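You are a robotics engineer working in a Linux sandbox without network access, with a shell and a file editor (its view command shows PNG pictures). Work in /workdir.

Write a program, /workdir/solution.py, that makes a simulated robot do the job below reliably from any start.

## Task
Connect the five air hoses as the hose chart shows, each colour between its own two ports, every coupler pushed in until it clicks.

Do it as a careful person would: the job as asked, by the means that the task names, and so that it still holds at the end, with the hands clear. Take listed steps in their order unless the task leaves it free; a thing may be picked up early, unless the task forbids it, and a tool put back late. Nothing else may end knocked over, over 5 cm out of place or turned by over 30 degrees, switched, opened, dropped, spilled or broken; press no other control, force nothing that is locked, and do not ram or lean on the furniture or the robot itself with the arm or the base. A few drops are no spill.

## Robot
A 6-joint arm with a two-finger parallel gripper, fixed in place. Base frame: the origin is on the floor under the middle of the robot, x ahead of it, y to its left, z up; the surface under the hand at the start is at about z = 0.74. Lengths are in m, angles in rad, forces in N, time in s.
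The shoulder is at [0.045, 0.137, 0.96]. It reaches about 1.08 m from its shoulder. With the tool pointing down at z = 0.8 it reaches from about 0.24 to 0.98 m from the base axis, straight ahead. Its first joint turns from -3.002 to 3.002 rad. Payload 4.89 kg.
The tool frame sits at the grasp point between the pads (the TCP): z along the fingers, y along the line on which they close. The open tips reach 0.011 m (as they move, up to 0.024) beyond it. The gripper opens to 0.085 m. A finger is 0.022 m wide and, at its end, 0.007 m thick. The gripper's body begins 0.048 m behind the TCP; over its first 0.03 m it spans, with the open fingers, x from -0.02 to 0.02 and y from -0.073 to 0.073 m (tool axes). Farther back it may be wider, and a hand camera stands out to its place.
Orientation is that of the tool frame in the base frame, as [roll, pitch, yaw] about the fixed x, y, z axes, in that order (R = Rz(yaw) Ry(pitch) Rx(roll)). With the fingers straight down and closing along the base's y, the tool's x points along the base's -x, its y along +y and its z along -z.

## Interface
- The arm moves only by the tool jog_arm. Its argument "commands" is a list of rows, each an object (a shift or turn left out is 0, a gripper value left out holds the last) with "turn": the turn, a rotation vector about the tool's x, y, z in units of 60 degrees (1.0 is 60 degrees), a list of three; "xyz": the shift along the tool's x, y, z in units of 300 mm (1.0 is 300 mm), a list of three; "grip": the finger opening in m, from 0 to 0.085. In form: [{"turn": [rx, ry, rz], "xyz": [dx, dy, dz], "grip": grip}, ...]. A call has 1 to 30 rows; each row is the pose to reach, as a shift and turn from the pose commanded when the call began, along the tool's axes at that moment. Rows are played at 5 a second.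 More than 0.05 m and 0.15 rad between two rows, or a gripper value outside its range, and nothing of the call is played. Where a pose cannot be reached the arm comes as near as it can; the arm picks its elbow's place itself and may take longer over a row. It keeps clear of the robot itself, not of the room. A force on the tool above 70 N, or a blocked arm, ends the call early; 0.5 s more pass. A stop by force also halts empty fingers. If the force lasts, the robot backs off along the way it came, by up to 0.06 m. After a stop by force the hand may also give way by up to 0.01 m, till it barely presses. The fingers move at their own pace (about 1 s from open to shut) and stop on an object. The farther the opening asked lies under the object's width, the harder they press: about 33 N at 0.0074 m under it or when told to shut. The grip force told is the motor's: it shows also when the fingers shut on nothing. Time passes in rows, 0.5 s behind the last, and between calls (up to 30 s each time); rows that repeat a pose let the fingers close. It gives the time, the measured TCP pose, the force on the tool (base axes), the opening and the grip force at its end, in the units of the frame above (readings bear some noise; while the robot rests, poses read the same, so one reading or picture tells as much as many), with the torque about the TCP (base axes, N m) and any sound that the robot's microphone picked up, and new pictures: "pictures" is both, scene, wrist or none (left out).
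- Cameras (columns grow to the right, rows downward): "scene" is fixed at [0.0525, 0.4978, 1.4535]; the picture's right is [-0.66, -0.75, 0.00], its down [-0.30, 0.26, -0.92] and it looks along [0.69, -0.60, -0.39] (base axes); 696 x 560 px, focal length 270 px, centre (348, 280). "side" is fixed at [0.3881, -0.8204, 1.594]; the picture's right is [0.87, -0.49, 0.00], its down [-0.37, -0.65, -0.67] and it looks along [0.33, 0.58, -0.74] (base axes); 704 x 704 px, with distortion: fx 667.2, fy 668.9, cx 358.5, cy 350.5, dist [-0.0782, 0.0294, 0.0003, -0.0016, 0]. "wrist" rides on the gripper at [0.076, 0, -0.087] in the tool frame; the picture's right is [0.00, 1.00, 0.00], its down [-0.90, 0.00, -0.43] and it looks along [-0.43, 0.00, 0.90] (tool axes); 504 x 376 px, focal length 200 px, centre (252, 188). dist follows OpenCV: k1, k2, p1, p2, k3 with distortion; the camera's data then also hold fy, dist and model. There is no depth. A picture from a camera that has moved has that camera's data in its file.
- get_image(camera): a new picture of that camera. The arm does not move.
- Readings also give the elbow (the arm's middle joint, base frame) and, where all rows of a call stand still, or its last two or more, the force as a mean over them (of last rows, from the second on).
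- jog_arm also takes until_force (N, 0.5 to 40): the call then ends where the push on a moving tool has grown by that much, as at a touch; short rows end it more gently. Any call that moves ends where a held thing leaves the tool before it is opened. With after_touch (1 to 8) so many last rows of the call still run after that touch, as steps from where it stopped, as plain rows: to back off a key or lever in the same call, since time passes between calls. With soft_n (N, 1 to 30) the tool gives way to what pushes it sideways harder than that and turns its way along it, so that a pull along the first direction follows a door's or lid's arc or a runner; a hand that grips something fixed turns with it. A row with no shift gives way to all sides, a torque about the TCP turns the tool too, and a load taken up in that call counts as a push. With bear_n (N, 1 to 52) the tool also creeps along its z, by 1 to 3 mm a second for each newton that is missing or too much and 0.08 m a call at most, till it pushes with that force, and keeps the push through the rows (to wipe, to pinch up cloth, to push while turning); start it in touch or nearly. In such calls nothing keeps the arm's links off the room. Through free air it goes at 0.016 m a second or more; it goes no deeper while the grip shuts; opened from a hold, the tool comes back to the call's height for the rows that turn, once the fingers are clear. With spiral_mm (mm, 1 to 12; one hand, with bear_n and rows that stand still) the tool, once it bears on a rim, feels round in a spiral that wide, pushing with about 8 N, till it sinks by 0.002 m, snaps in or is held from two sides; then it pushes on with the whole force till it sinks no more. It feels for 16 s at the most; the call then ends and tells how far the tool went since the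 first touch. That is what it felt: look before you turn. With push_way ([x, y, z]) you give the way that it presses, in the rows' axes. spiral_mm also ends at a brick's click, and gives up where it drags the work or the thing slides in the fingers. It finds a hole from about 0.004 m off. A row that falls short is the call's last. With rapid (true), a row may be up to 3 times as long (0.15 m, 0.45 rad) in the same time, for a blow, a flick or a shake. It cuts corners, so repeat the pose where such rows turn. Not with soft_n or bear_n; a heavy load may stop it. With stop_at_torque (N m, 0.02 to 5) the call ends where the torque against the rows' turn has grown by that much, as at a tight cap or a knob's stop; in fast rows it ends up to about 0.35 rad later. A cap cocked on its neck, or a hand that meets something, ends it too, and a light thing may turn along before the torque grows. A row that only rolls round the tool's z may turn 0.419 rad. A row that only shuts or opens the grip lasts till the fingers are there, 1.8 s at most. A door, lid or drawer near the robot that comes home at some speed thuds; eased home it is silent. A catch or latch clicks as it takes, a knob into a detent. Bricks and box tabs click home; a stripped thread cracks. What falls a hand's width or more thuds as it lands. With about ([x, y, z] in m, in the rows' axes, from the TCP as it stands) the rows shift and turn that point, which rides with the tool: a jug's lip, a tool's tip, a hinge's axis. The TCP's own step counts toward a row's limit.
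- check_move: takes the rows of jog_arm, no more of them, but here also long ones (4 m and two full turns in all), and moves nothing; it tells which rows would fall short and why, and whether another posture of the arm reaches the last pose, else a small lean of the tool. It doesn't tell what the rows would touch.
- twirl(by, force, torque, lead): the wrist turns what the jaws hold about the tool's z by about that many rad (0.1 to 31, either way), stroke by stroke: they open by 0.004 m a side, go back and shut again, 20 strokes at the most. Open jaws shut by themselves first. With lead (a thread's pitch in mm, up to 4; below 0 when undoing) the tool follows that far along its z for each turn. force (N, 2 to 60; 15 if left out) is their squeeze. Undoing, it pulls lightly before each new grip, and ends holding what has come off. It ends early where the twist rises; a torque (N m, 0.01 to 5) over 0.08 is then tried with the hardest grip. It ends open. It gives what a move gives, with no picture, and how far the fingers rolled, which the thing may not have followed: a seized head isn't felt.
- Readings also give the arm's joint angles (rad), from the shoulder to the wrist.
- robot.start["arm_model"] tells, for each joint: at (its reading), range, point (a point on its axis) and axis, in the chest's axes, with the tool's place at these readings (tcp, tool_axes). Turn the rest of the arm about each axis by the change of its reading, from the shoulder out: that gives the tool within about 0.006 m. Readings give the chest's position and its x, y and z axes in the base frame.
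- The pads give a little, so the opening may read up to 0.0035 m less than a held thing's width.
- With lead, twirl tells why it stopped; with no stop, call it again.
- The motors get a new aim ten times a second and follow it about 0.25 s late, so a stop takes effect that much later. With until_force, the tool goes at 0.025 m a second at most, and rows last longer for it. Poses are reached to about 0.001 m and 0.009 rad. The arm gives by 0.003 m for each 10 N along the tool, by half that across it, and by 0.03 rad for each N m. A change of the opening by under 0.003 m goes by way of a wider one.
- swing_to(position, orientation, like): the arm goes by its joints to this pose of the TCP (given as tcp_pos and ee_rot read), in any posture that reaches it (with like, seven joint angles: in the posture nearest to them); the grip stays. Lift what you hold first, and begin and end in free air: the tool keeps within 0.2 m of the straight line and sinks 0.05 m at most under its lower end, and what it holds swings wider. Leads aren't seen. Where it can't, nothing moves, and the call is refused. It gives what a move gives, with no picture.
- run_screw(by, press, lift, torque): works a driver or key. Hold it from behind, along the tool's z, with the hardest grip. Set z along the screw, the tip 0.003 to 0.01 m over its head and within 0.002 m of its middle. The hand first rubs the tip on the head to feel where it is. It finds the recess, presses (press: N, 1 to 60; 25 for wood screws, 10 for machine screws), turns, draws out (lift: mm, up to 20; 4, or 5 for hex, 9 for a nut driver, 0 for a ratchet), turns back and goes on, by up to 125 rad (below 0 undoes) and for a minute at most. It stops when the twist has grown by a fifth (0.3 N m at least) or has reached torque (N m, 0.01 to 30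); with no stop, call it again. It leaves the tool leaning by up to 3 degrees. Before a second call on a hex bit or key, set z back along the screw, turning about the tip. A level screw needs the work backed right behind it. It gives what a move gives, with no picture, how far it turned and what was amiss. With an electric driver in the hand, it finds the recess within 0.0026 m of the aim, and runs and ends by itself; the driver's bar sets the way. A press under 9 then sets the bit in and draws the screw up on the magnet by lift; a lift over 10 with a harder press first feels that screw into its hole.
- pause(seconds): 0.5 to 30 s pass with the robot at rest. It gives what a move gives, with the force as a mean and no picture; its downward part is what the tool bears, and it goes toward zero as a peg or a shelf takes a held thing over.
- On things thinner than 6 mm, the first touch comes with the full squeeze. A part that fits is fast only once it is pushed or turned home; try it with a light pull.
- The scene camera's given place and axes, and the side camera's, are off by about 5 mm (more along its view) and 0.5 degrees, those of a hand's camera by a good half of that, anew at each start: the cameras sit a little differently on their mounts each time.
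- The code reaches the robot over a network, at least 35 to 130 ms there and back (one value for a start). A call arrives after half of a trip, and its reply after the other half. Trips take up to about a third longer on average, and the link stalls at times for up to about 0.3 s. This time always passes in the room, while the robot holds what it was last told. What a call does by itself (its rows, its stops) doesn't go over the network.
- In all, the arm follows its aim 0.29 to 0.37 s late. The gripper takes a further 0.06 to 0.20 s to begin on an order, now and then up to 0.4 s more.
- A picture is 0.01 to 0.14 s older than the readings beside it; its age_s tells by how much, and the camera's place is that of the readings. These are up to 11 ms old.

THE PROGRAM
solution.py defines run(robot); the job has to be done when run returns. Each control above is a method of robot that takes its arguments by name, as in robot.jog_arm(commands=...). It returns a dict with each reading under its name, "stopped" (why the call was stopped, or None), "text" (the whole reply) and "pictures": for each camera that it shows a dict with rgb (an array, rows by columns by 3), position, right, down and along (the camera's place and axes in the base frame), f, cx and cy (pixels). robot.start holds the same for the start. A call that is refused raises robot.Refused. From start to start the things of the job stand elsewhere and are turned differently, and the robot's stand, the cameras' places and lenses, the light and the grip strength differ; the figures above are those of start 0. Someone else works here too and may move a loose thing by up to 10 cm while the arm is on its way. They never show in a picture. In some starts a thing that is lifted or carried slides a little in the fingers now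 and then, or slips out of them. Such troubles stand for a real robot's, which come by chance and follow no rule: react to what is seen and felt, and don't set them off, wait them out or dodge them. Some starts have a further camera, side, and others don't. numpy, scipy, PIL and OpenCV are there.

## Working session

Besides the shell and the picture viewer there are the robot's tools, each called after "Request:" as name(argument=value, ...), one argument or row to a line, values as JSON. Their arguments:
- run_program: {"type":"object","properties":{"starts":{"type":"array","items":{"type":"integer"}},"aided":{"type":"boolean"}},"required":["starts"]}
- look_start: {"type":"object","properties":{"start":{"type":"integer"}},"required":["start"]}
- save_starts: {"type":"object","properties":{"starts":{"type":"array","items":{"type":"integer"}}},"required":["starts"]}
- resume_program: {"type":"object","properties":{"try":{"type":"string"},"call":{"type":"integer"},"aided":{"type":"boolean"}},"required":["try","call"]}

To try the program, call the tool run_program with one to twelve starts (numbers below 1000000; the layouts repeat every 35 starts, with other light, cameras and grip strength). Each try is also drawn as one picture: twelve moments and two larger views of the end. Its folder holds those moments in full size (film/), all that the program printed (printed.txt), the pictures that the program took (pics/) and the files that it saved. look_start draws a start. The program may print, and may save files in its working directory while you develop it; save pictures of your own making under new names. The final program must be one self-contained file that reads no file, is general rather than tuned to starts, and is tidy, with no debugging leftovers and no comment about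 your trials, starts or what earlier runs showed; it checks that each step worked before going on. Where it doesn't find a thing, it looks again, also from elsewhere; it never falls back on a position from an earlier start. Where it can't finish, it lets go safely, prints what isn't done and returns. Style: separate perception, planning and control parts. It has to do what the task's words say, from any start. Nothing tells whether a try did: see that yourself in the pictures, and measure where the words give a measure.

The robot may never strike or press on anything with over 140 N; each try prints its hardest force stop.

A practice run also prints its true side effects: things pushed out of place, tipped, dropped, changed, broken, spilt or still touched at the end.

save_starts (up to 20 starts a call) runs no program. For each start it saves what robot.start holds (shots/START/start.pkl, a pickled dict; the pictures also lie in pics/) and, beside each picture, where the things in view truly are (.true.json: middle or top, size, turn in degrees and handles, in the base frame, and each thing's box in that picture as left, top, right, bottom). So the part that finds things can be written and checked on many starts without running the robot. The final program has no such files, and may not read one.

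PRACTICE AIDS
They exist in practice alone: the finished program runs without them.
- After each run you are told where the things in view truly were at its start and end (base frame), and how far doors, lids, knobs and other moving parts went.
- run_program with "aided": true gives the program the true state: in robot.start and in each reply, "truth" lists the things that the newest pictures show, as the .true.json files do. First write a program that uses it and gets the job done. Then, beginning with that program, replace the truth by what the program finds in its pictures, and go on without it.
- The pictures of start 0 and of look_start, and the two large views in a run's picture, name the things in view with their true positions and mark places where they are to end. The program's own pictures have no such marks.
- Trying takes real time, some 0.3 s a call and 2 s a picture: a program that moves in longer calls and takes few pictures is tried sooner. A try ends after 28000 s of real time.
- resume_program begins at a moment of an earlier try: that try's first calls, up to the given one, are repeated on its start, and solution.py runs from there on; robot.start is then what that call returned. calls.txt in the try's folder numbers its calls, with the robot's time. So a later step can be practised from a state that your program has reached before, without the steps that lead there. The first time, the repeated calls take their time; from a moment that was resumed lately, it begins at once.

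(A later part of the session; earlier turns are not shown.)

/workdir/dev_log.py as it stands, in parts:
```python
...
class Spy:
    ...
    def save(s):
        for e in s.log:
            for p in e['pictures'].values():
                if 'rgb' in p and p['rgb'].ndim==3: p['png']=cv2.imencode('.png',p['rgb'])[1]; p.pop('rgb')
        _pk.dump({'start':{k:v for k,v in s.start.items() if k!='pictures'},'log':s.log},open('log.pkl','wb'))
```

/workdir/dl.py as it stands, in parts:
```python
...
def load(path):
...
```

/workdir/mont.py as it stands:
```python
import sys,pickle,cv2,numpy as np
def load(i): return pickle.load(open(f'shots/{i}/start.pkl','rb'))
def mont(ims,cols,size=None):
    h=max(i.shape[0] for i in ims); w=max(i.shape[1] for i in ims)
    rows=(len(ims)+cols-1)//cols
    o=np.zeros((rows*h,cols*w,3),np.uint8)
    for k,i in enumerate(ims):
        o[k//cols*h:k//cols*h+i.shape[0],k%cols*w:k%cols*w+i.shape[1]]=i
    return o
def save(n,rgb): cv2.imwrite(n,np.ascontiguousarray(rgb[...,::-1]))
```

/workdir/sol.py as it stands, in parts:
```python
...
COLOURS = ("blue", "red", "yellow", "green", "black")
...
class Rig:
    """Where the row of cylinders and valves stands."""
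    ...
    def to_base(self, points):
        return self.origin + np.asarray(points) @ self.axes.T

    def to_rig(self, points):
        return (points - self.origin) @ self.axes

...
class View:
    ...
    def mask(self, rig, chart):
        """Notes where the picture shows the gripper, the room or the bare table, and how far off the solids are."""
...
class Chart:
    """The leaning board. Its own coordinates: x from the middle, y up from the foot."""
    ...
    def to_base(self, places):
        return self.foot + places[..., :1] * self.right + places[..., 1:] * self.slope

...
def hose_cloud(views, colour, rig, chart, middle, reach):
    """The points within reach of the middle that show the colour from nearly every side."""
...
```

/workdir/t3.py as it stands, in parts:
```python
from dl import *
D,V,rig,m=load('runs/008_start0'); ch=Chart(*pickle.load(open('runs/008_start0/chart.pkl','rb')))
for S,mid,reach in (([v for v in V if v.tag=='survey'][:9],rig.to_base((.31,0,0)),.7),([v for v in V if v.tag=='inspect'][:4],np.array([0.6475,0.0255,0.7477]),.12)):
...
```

```bash
cd /workdir; grep -h "X pull" runs/010_*/log.txt | cut -d' ' -f5- | head -4; grep -h " X [ABCD]" runs/010_*/log.txt | cut -d' ' -f4- | sort -k1,1 -k4,4n -k2,2n -k3,3n | python3 -c "
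import sys,re
cur=None
for l in sys.stdin:
    w=l.split(); m=re.findall(r'\((.*?)\)F\[(.*?)\]',l)
    if w[0]!=cur: cur=w[0]; print('\n'+cur,end=': ')
    print(f\"{w[1]},{w[2]},{w[3]} {w[4]} {w[5][2:]}\"+(f' d{m[-1][0].split(\",\")[2]}' if w[4]=='NO' else '')+(f' first{m[1][0].split(\",\")[2]}' if cur=='B' else ''),end=' | ')
"; grep -c noseat runs/010_*/log.txt | tr '\n' ' '
```

```text
10.6:-7 8.7:-9 3.9:-3
11.0:-4 11.0:-9 9.4:-9 8.2:-9 1.3:-1
10.7:-4 9.8:-9 7.7:-9 3.4:-1
11.5:-3 11.3:-8 7.8:-9 1.2:-1

A: 0,0,-8 NO 809 d7.0 | 0,0,-8 OK 806 | -2.5,0,0 NO 815 d-0.4 | -2.5,0,0 NO 815 d-0.1 | -2.5,0,0 OK 805 | -1.5,0,0 OK 805 | -1.5,0,0 OK 805 | -1.5,0,0 OK 805 | 0,-2.5,0 NO 816 d0.4 | 0,-2,0 OK 805 | 0,-1,0 OK 805 | 0,1,0 OK 805 | 0,1.5,0 OK 805 | 0,2,0 NO 815 d-0.4 | 0,2,0 NO 816 d0.3 | 0,2,0 OK 804 | 0,2.5,0 NO 815 d0.2 | 0,3.5,0 NO 815 d-0.1 | 0,3.5,0 NO 815 d0.6 | 0,3.5,0 NO 815 d-0.4 | 1.5,0,0 NO 815 d0.2 | 2.5,0,0 NO 816 d-0.2 | 0,0,4 OK 805 | 0,0,4 OK 805 | 
B: 0,0,-4 OK 805 first4.0 | -1.5,0,0 NO 809 d7.4 first1.9 | -1.5,0,0 NO 809 d6.6 first1.4 | 0,-2.5,0 OK 805 first0.4 | 0,-1.5,0 NO 809 d7.1 first1.0 | 0,-1.5,0 NO 809 d6.2 first1.6 | 0,-1,0 NO 806 d9.0 first1.1 | 0,-1,0 NO 809 d7.1 first1.5 | 0,1,0 NO 809 d7.0 first1.7 | 0,2,0 NO 806 d10.3 first1.3 | 0,2,0 NO 815 d-0.2 first-0.6 | 0,2,0 NO 815 d-0.4 first-0.4 | 2.5,0,0 NO 806 d11.4 first2.8 | 0,0,4 NO 806 d9.3 first4.4 | 0,0,4 NO 809 d7.5 first2.4 | 0,0,8 NO 809 d6.4 first2.5 | 
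C: 0,0,-8 NO 808 d7.2 | 0,0,-8 OK 805 | 0,0,-4 OK 805 | -2.5,0,0 OK 805 | -1.5,0,0 OK 805 | 0,-3.5,0 NO 815 d-0.1 | 0,-3.5,0 NO 816 d-0.4 | 0,-2,0 OK 805 | 0,-1.5,0 OK 805 | 0,-1.5,0 OK 805 | 0,-1,0 OK 805 | 0,-1,0 OK 805 | 0,1,0 NO 815 d-0.3 | 0,1,0 OK 805 | 0,1,0 OK 805 | 0,1.5,0 NO 815 d0.5 | 0,1.5,0 OK 805 | 0,2.5,0 NO 815 d0.5 | 0,2.5,0 OK 805 | 1.5,0,0 OK 805 | 2.5,0,0 NO 815 d-0.5 | 2.5,0,0 NO 815 d-0.3 | 2.5,0,0 OK 805 | 0,0,4 OK 805 | 0,0,8 NO 806 d8.1 | 
D: 0,0,-8 NO 808 d8.2 | 0,0,-8 OK 805 | -2.5,0,0 OK 804 | -2.5,0,0 OK 804 | -1.5,0,0 OK 805 | 0,-2.5,0 OK 804 | 0,-2.5,0 OK 804 | 0,-2,0 OK 804 | 0,-1.5,0 OK 805 | 0,-1.5,0 OK 805 | 0,-1,0 OK 804 | 0,-1,0 OK 805 | 0,-1,0 OK 805 | 0,1.5,0 OK 805 | 0,1.5,0 OK 805 | 0,2,0 OK 804 | 0,2,0 OK 805 | 0,2.5,0 OK 804 | 0,2.5,0 OK 805 | 0,2.5,0 OK 805 | 2.5,0,0 OK 804 | 0,0,4 OK 805 | 0,0,4 OK 805 | runs/010_start1/log.txt:0 runs/010_start11/log.txt:0 runs/010_start13/log.txt:0 runs/010_start16/log.txt:0 runs/010_start3/log.txt:0 runs/010_start4/log.txt:0 runs/010_start8/log.txt:0 runs/010_start9/log.txt:0 
```

```bash
cd /workdir
cat > t8.py <<'E'
from dl import *
import glob
R=sorted(glob.glob('runs/009_*')+glob.glob('runs/010_*')); out={}
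for r in R:
    D,V,rig,m=load(r); ch=Chart(*pickle.load(open(r+'/chart.pkl','rb')))
    S=[v for v in V if v.tag=='survey'][:9]
    for v in S: v.mask(rig,ch)
    T={}
    for v in S:
        for t in v.truth: T[t['name'],tuple(t['centre'])]=t
    out[r]=dict(rig=(rig.origin,rig.yaw),chart=(ch.foot,ch.yaw),T=list(T.values()),clouds={c:hose_cloud(S,c,rig,ch,rig.to_base((.31,0,0)),.7) for c in COLOURS},start=D['start'])
    del D,V,S
pickle.dump(out,open('clouds.pkl','wb'))
print([t for t in out[R[0]]['T'] if t['name']=='black hose'][0])
ims=[]
for r,e in out.items():
    rig=Rig(*e['rig']); im=np.full((250,500,3),255,np.uint8)
    for c,k in zip(COLOURS,((0,120,255),(255,0,0),(230,180,0),(0,180,0),(0,0,0))):
        cl=e['clouds'][c]; p=rig.to_rig(cl); px=((p[:,0]+.12)*560).astype(int).clip(0,499); py=((.3-p[:,1])*480).astype(int).clip(0,249)
        hi=p[:,2]>.018; im[py[hi],px[hi]]=(np.array(k)+2*np.array((255,200,255)))//3; im[py[~hi],px[~hi]]=k
    cv2.putText(im,r[9:],(2,12),0,.45,(255,0,255)); ims.append(im)
save('v/a.png',mont(ims[:12],3))
E
time python3 t8.py
```

```text
{'name': 'black hose', 'centre': [0.886, -0.42, 0.743], 'corners': [[0.898, -0.246, 0.747], [0.898, -0.246, 0.747], [0.873, -0.595, 0.747], [0.873, -0.595, 0.747]], 'top_z': 0.747}
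real	1m56.811s
user	2m35.862s
sys	0m1.585s
```

```bash
cd /workdir && ls && wc -l src/*.py
```

```text
boxes.py
build.sh
clouds.pkl
cr.py
d1.py
d2.py
d3.py
dev_e1.py
dev_e2.py
dev_log.py
dev_run.py
dev_survey.py
dl.py
ev.py
exp_lib.py
lay.pkl
lay.py
mont.py
pics
runs
sh.py
shots
show.py
sl.py
sol.py
solution.py
src
start0
t.py
t2.py
t3.py
t4.py
t5.py
t6.py
t7.py
t8.py
t_chart.py
t_find.py
t_rig.py
tr.py
v
  135 src/10_head.py
   26 src/15_hand.py
  183 src/20_view.py
   84 src/25_chart.py
  199 src/30_hose.py
   71 src/50_kin.py
  252 src/55_plan.py
   75 src/70_arm.py
  263 src/80_job.py
 1288 total
```

View /workdir/v/a.png

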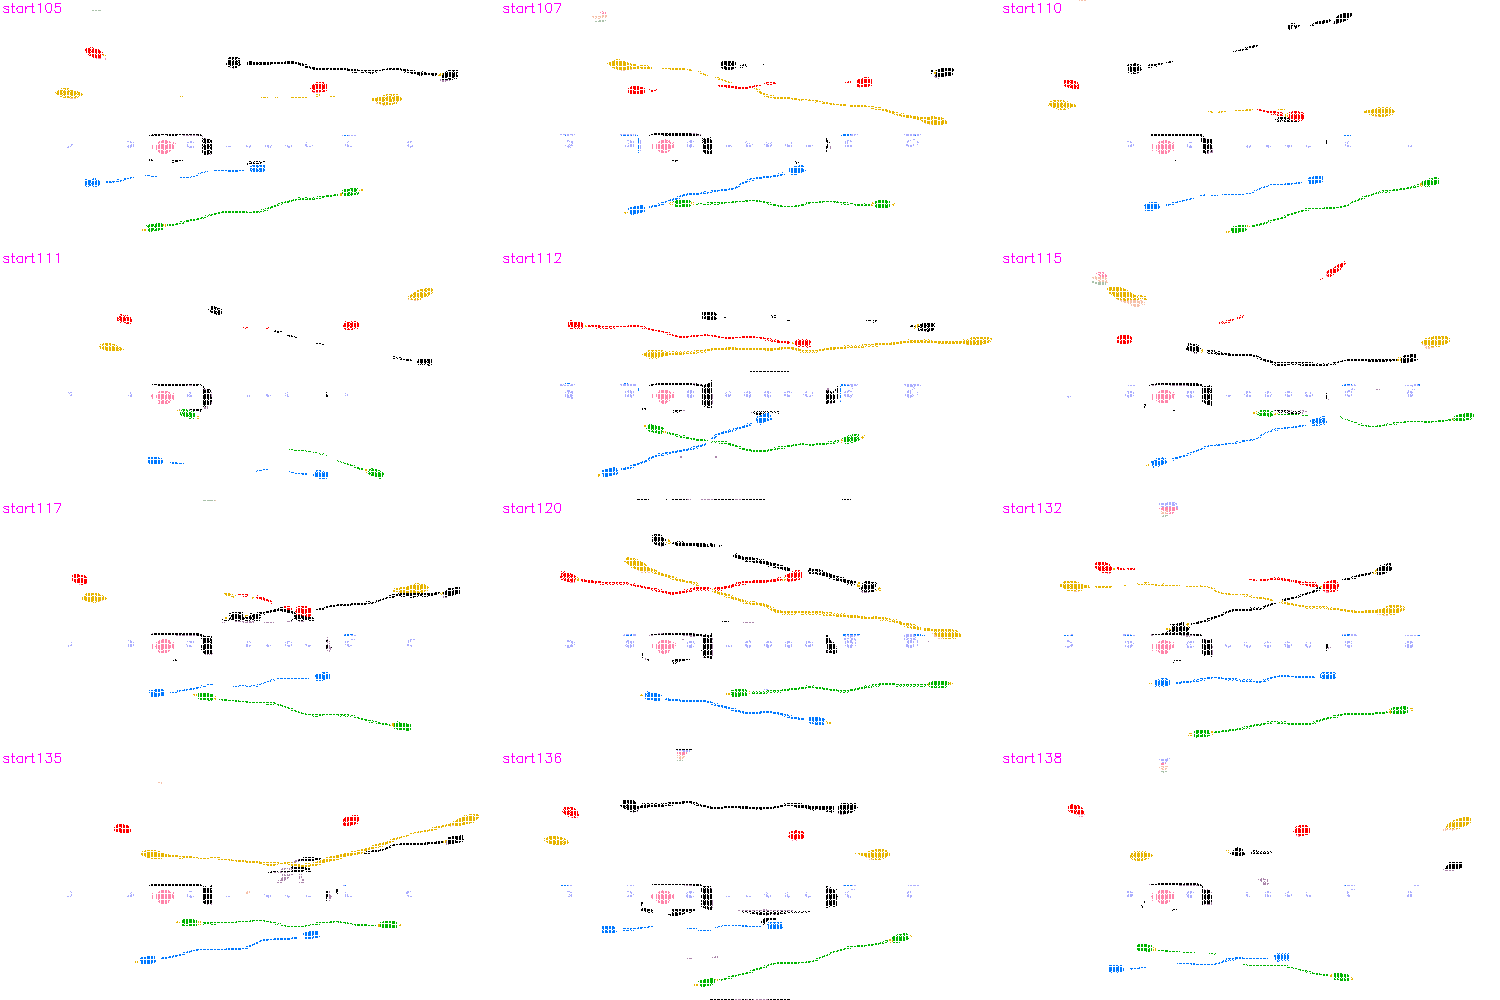

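```bash
cd /workdir && cat src/10_head.py src/15_hand.py src/20_view.py
```

```text
"""Connect five air hoses to the ports that the hose chart names.

A coupler is gripped at a slant, so that the hand can stand it upright and push it into its
port from the side of the row. Everything is located with the wrist camera.
"""
from collections import Counter, namedtuple
from functools import cached_property, lru_cache

import cv2
import numpy as np
from scipy import ndimage
from scipy.optimize import least_squares, linear_sum_assignment, minimize
from scipy.spatial import cKDTree
from scipy.spatial.transform import Rotation

# ======================================================================================
# The parts (lengths in m)
# ======================================================================================

COLOURS = ("blue", "red", "yellow", "green", "black")
PORT_NAMES = ("KICKER A", "KICKER B", "AIR R", "VALVE P", "VALVE 1", "VALVE 2", "VALVE 3",
              "VALVE 4", "LIFT A", "LIFT B")
HOSE_LENGTH = {"blue": 0.26, "red": 0.37, "yellow": 0.54, "green": 0.32, "black": 0.35}
HOSE_RADIUS = 0.0025
NOMINAL_TABLE = 0.74

# The rig's own frame: u along the row from port KICKER A, v across it to the chart, w up.
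PORT_HEIGHT = 0.0564
PORTS = np.array([(u, -0.0009 * (u == 0.220), PORT_HEIGHT) for u in
                  (0.0, 0.110, 0.220, 0.288, 0.324, 0.360, 0.396, 0.432, 0.505, 0.615)])
TABLE_TOP = np.array([(-0.36, 1.01), (-0.255, 0.51), (-0.01, 0.0)])
KNOB_TOP = np.array([0.171, -0.001, 0.072])
RIG_BOXES = 1e-3 * np.array([
    (-14, 124, -28, 15, 0, 48), (-18, 128, -39, 27, 0, 4), (-48, -14, -14, 2, 17, 35),
    (25, 85, -37, -28, 0, 20), (491, 629, -28, 15, 0, 48), (487, 633, -39, 27, 0, 4),
    (629, 663, -14, 2, 17, 35), (530, 590, -37, -28, 0, 20), (145, 238, -30, 15, 0, 48),
    (155, 187, -17, 15, 48, 73), (154, 188, -42, -30, 8, 42), (271, 449, -32, 15, 0, 48),
    (273, 447, 15, 42, 0, 44), (261, 459, -34, 42, 0, 15),
] + [(u - 7, u + 7, -7, 7, 48, 56) for u in 1e3 * PORTS[:, 0]]).reshape(-1, 3, 2)

# A coupler, measured back from the tip of its nipple.
NIPPLE_END, BODY_FLAT_END, BODY_END, NUT_END = 0.011, 0.0355, 0.039, 0.0445
NIPPLE_RADIUS, BODY_RADIUS, NUT_RADIUS = 0.0033, 0.0075, 0.0043
GRIP_AT = 0.025
SEATED_DEPTH = 0.011

UP = np.array([0.0, 0.0, 1.0])
FINGERS_DOWN = np.diag([-1.0, 1.0, -1.0])

Pose = namedtuple("Pose", "p R")
Coupler = namedtuple("Coupler", "colour tip axis score")


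def unit(v):
    return v / (np.linalg.norm(v, axis=-1, keepdims=True) + 1e-12)


def turn(vector):
    return Rotation.from_rotvec(vector).as_matrix()


def turn_vector(matrix):
    return Rotation.from_matrix(matrix).as_rotvec()


def across(axis, hint=UP):
    """The unit vector at right angles to the axis that is nearest to the hint."""
    side = hint - axis * (axis @ hint)
    return unit(side if np.linalg.norm(side) > 1e-3 else np.cross(axis, [0.0, 1.0, 0.1]))


def behind_tip(coupler, distance):
    return coupler.tip - np.multiply.outer(distance, coupler.axis)


def apart(one, other):
    return np.linalg.norm(behind_tip(one, GRIP_AT) - behind_tip(other, GRIP_AT))


def in_tool(pose, coupler):
    return coupler._replace(tip=pose.R.T @ (coupler.tip - pose.p), axis=pose.R.T @ coupler.axis)


def in_base(pose, held):
    return held._replace(tip=pose.p + pose.R @ held.tip, axis=pose.R @ held.axis)


def moved(pose, way):
    return Pose(pose.p + way, pose.R)


def box_distance(points, boxes):
    """Signed distance from points to the nearest of some axis-aligned boxes."""
    nearest = np.full(points.shape[:-1], np.inf)
    for box in boxes:
        gap = np.maximum(box[:, 0] - points, points - box[:, 1])
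        outside = np.linalg.norm(np.maximum(gap, 0), axis=-1)
        nearest = np.minimum(nearest, outside + np.minimum(gap.max(axis=-1), 0))
    return nearest


class Rig:
    """Where the row of cylinders and valves stands."""

    def __init__(self, origin, yaw):
        self.origin, self.yaw = np.array(origin, float), yaw
        self.axes = turn(UP * yaw)
        self.along, self.back = self.axes[:, 0], self.axes[:, 1]
        self.table = self.origin[2]
        self.ports = self.to_base(PORTS)

    def to_base(self, points):
        return self.origin + np.asarray(points) @ self.axes.T

    def to_rig(self, points):
        return (points - self.origin) @ self.axes

    def distance(self, points):
        local = self.to_rig(points)
        distance = box_distance(local, [np.c_[RIG_BOXES[..., 0].min(axis=0), RIG_BOXES[..., 1].max(axis=0)]])
        near = distance < 0.06
        distance[near] = box_distance(local[near], RIG_BOXES)
        return distance

    def first_hit(self, eye, rays, boxes=RIG_BOXES):
        """How many of its lengths each ray runs before it meets the rig."""
        start, rays = self.to_rig(eye), (rays @ self.axes + 1e-9).astype(np.float32)
        nearest = np.full(rays.shape[:-1], np.inf, np.float32)
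        for box in boxes:
            a, b = (box[:, 0] - start).astype(np.float32) / rays, (box[:, 1] - start).astype(np.float32) / rays
            enter, leave = np.minimum(a, b).max(axis=-1), np.maximum(a, b).min(axis=-1)
            nearest = np.where((enter < leave) & (enter > 0), np.minimum(nearest, enter), nearest)
        return nearest


def finger_lean(opening):
    return np.arcsin((opening / 2 - 0.0057) / 0.0575)


def finger_reach(opening):
    return 0.0575 * np.cos(finger_lean(opening)) - 0.0333


@lru_cache(None)
def hand_balls(opening):
    """The gripper and its camera as balls (x, y, z, radius) in the tool frame."""
    half, tip, fold = opening / 2, finger_reach(opening), 0.7 - finger_lean(opening)
    knuckle, heel = (half + 0.0075, tip - 0.0445), (half + 0.0275, tip - 0.049)
    elbow = (0.0326 + 0.0317 * np.cos(fold - 0.117), -0.0835 + 0.0317 * np.sin(fold - 0.117))
    finger = [(x, y, tip - z, 0) for x in (-0.011, -0.004, 0.004, 0.011) for y in (half, half + 0.0077)
              for z in (0, 0.005, 0.011, 0.018, 0.027, 0.037)]
    for start, end, width in (((half + 0.007, tip - 0.024), heel, 0.005), (heel, elbow, 0.0075),
                              (knuckle, (0.0132, -0.0775), 0.0135), (elbow, (0.0306, -0.0835), 0.006)):
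        finger += [(x, y, z, 0.006) for y, z in np.linspace(start, end, 6) for x in (-width, width)]
    body = [(x, y, -0.078, 0.02) for x in (-0.012, 0.012) for y in (-0.018, 0, 0.018)]
    body += [(0, 0, -z, 0.04) for z in (0.11, 0.14, 0.17, 0.2)]
    body += [(0.081, 0, -0.098, 0.018), (0.062, 0, -0.108, 0.008), (0.047, 0, -0.117, 0.008),
             (-0.043, 0, -0.09, 0.02), (-0.043, 0, -0.112, 0.02)]
    return np.concatenate([finger, np.array(finger) * [1, -1, 1, 1], body])


# ======================================================================================
# Perception
# ======================================================================================

def ramp(value, low, high):
    return np.clip((value - low) / (high - low), 0, 1)


def sample(image, pixels, outside=0.0):
    """Bilinear look-up of an image at pixel positions of any shape."""
    flat = pixels.reshape(-1, 2).astype(np.float32)
    padded = np.resize(flat, (len(flat) // 1024 + 1, 1024, 2))
    values = cv2.remap(image, padded, None, cv2.INTER_LINEAR, borderValue=(outside,) * 4)
    values = values.reshape((-1,) + image.shape[2:])[:len(flat)]
    return values.reshape(pixels.shape[:-1] + image.shape[2:])


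class Mount:
    """How the wrist camera truly sits, against its given place, and the light's colour."""

    def __init__(self):
        self.shift, self.twist, self.white = np.zeros(3), np.eye(3), None


class View:
    """One picture of the wrist camera."""

    def __init__(self, picture, tool, opening, mount):
        self.rgb, self.tool, self.opening, self.mount = picture["rgb"], tool, opening, mount
        self.given = Pose(np.array(picture["position"], float),
                          np.array([picture[key] for key in ("right", "down", "along")]).T)
        self.f = picture["f"]
        self.centre = np.array([picture["cx"], picture["cy"]]) - 0.5
        self.cover = self.free = self.known = self.plain = None

    @property
    def camera(self):
        return Pose(self.given.p + self.given.R @ self.mount.shift, self.given.R @ self.mount.twist)

    def depth(self, points):
        eye, axes = self.camera
        return (points - eye) @ axes[:, 2]

    def project(self, points):
        eye, axes = self.camera
        local = (points - eye) @ axes
        pixels = local[..., :2] * (self.f / np.maximum(local[..., 2:], 1e-3)) + self.centre
        return np.clip(pixels, -5000, 5000)

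    def rays(self, pixels):
        flat = (np.asarray(pixels, float) - self.centre) / self.f
        return np.concatenate([flat, np.ones_like(flat[..., :1])], axis=-1) @ self.camera.R.T

    def on_level(self, pixels, height):
        rays, eye = self.rays(pixels), self.camera.p
        return eye + rays * ((height - eye[2]) / rays[..., 2:])

    @cached_property
    def maps(self):
        return colour_maps(self.rgb, self.mount.white)

    def mask(self, rig, chart):
        """Notes where the picture shows the gripper, the room or the bare table, and how far off the solids are."""
        height, width = self.rgb.shape[:2]
        rays = self.rays(np.stack(np.meshgrid(np.arange(0.5, width, 2), np.arange(0.5, height, 2)), axis=-1))
        eye = self.camera.p
        cover = np.minimum(rig.first_hit(eye, rays), chart.first_hit(eye, rays))
        self.cover, table = (np.minimum(run, 9).astype(np.float32).repeat(2, axis=0).repeat(2, axis=1)
                             for run in (cover, rig.first_hit(eye, rays, [TABLE_TOP])))
        self.free = np.ones((height, width), np.float32)
        balls = hand_balls(round(self.opening, 3))
        centres = self.tool.p + balls[:, :3] @ self.tool.R.T
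        pixels, depths = np.round(self.project(centres)).astype(np.int32), self.depth(centres)
        for side in (-1, 1):
            cv2.fillConvexPoly(self.free, cv2.convexHull(pixels[(balls[:, 3] == 0) & (side * balls[:, 1] > 0)]), 0)
        for pixel, depth, radius in zip(pixels, depths, balls[:, 3]):
            if radius > 0 and depth > 0.03:
                cv2.circle(self.free, pixel.tolist(), round((radius + 0.004) * self.f / depth), 0, -1)
        self.free[height * 7 // 8:] = 0
        self.known = self.free * (np.minimum(self.cover, table) < 8)
        self.plain = cv2.erode(self.known * (self.cover > 8), np.ones((3, 3), np.uint8))

    def shows(self, points, pixels):
        """1 where nothing known hides the point at its pixel, else 0."""
        return sample(self.free, pixels) * (self.depth(points) < sample(self.cover, pixels) + 0.003)


def table_colour(view):
    """The colour of the bare table: the commonest of the paler greys."""
    pixels = view.rgb[:view.rgb.shape[0] * 3 // 5].reshape(-1, 3).astype(np.float32)
    level = pixels.mean(axis=1)
    pale = (level > np.percentile(level, 55)) & (level < np.percentile(level, 90))
    return np.median(pixels[pale], axis=0)


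def colour_maps(rgb, white):
    """For each colour, how surely (0 to 1) each pixel shows it. Brass counts as yellow."""
    image = rgb.astype(np.float32) / white.astype(np.float32)
    r, g, b = image[..., 0], image[..., 1], image[..., 2]
    top = image.max(axis=2) + 0.12
    return {
        "blue": ramp(np.minimum(b - r, 2.6 * (g - r)) / top, 0.2, 0.45) * ramp((b - g) / top, 0.05, 0.15),
        "navy": ramp((b - g) / top, 0.2, 0.35),
        "red": ramp((r - g) / top, 0.2, 0.42) * ramp((g - b) / top, 0.24, 0.14),
        "green": ramp((g - np.maximum(r, b)) / top, 0.08, 0.25),
        "yellow": ramp((g - b) / top, 0.12, 0.3) * ramp((r - g) / top, -0.08, 0.02),
        "black": ramp(top - 0.12, 0.62, 0.44) * ramp((top - 0.12 - image.min(axis=2)) / top, 0.28, 0.16),
    }


def find_rig(view):
    """The rig's rough place, from its red knob, blue port rings and cylinder caps, or None."""
    rings = cv2.GaussianBlur(view.maps["blue"], (0, 0), 1.5)
    navy = cv2.GaussianBlur(view.maps["navy"], (0, 0), 1.5)
    caps = np.array([(u + du, v, 0.048) for u in PORTS[[0, 1, 8, 9], 0]
                     for du in (-0.011, 0.011) for v in (-0.024, 0.011)])
    _, _, stats, middles = cv2.connectedComponentsWithStats((view.maps["red"] > 0.5).astype(np.uint8))
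    steps = np.arange(-0.016, 0.0161, 0.002)
    shifts = np.array([(dx, dy, 0) for dx in steps for dy in steps])
    best, best_score = None, 0.3
    for middle in middles[1:][stats[1:, cv2.CC_STAT_AREA] > 30]:
        knob = view.on_level(middle, NOMINAL_TABLE + KNOB_TOP[2] - 0.005)
        knob[2] = NOMINAL_TABLE + KNOB_TOP[2]
        for yaw in np.radians(np.arange(-150, -30, 0.5)):
            axes = turn(UP * yaw)
            origins = (knob - axes @ KNOB_TOP + shifts)[:, None]
            score = (sample(rings, view.project(origins + PORTS @ axes.T)).mean(axis=1)
                     + 0.4 * sample(navy, view.project(origins + caps @ axes.T)).mean(axis=1))
            if score.max() > best_score:
                best, best_score = Rig(origins[score.argmax(), 0], yaw), score.max()
    return best


def find_ring(view, port, reach):
    """The pixel of the middle of the port ring within reach of the expected place, or None."""
    cell, half = 0.0004, 18
    span = np.arange(-half - round(reach / cell), half + round(reach / cell) + 1) * cell
    grid = port + np.stack(np.broadcast_arrays(span[None, :], span[:, None], 0.0), axis=-1)
    pixels = view.project(grid)
    if view.depth(port) > 0.3 or pixels.min() < 0 or np.any(pixels > view.rgb.shape[1::-1]):
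        return None
    patch = sample(view.rgb.astype(np.float32) / view.mount.white.astype(np.float32), pixels)
    blueness = np.minimum(patch[..., 2] - patch[..., 0], 2.2 * (patch[..., 1] - patch[..., 0]))
    blueness /= patch[..., 2] + 0.15
    radius = np.hypot(*np.mgrid[-half:half + 1, -half:half + 1]) * cell
    pattern = ramp(radius, 0.0035, 0.0051).astype(np.float32)
    match = cv2.matchTemplate(blueness, pattern, cv2.TM_CCOEFF_NORMED, mask=(radius < 0.0063).astype(np.uint8))
    match = np.nan_to_num(match, posinf=0, neginf=0)
    row, col = np.unravel_index(match.argmax(), match.shape)
    if match[row, col] < 0.8 or not (0 < row < len(match) - 1 and 0 < col < len(match) - 1):
        return None
    if blueness[row:row + 2 * half + 1, col:col + 2 * half + 1][abs(radius - 0.0056) < 0.0006].mean() < 0.2:
        return None
    fine = [0.5 * (a - c) / (a - 2 * b + c)
            for a, b, c in (match[row, col - 1:col + 2], match[row - 1:row + 2, col])]
    return view.project(grid[row + half, col + half] + cell * np.array(fine + [0]))


def calibrate(views, rig, mount):
    """Fits the rig's place and the camera's mount to the rings; None if too few are seen."""
    state = np.r_[rig.origin, rig.yaw, mount.shift, turn_vector(mount.twist)]

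    def apply(x):
        mount.shift, mount.twist = x[4:7], turn(x[7:10])
        return Rig(x[:3], x[3])

    def misfit(x):
        ports = apply(x).ports
        errors = [view.project(ports[port]) - pixel for view, port, pixel in seen]
        return np.r_[np.ravel(errors), x[4:7] / 0.03, x[7:10] / 0.05]

    for reach in (0.012, 0.005, 0.002):
        seen = [(view, i, find_ring(view, port, reach)) for view in views for i, port in enumerate(rig.ports)]
        seen = [entry for entry in seen if entry[2] is not None]
        if len(seen) < 10 or len({id(entry[0]) for entry in seen}) < 3:
            return None
        for scale in (2.0, 0.3):
            fit = least_squares(misfit, state, loss="cauchy", f_scale=scale, x_scale=1e-3)
            state = fit.x
        rig = apply(state)
    return rig if np.median(np.abs(fit.fun)) < 0.4 else None
```

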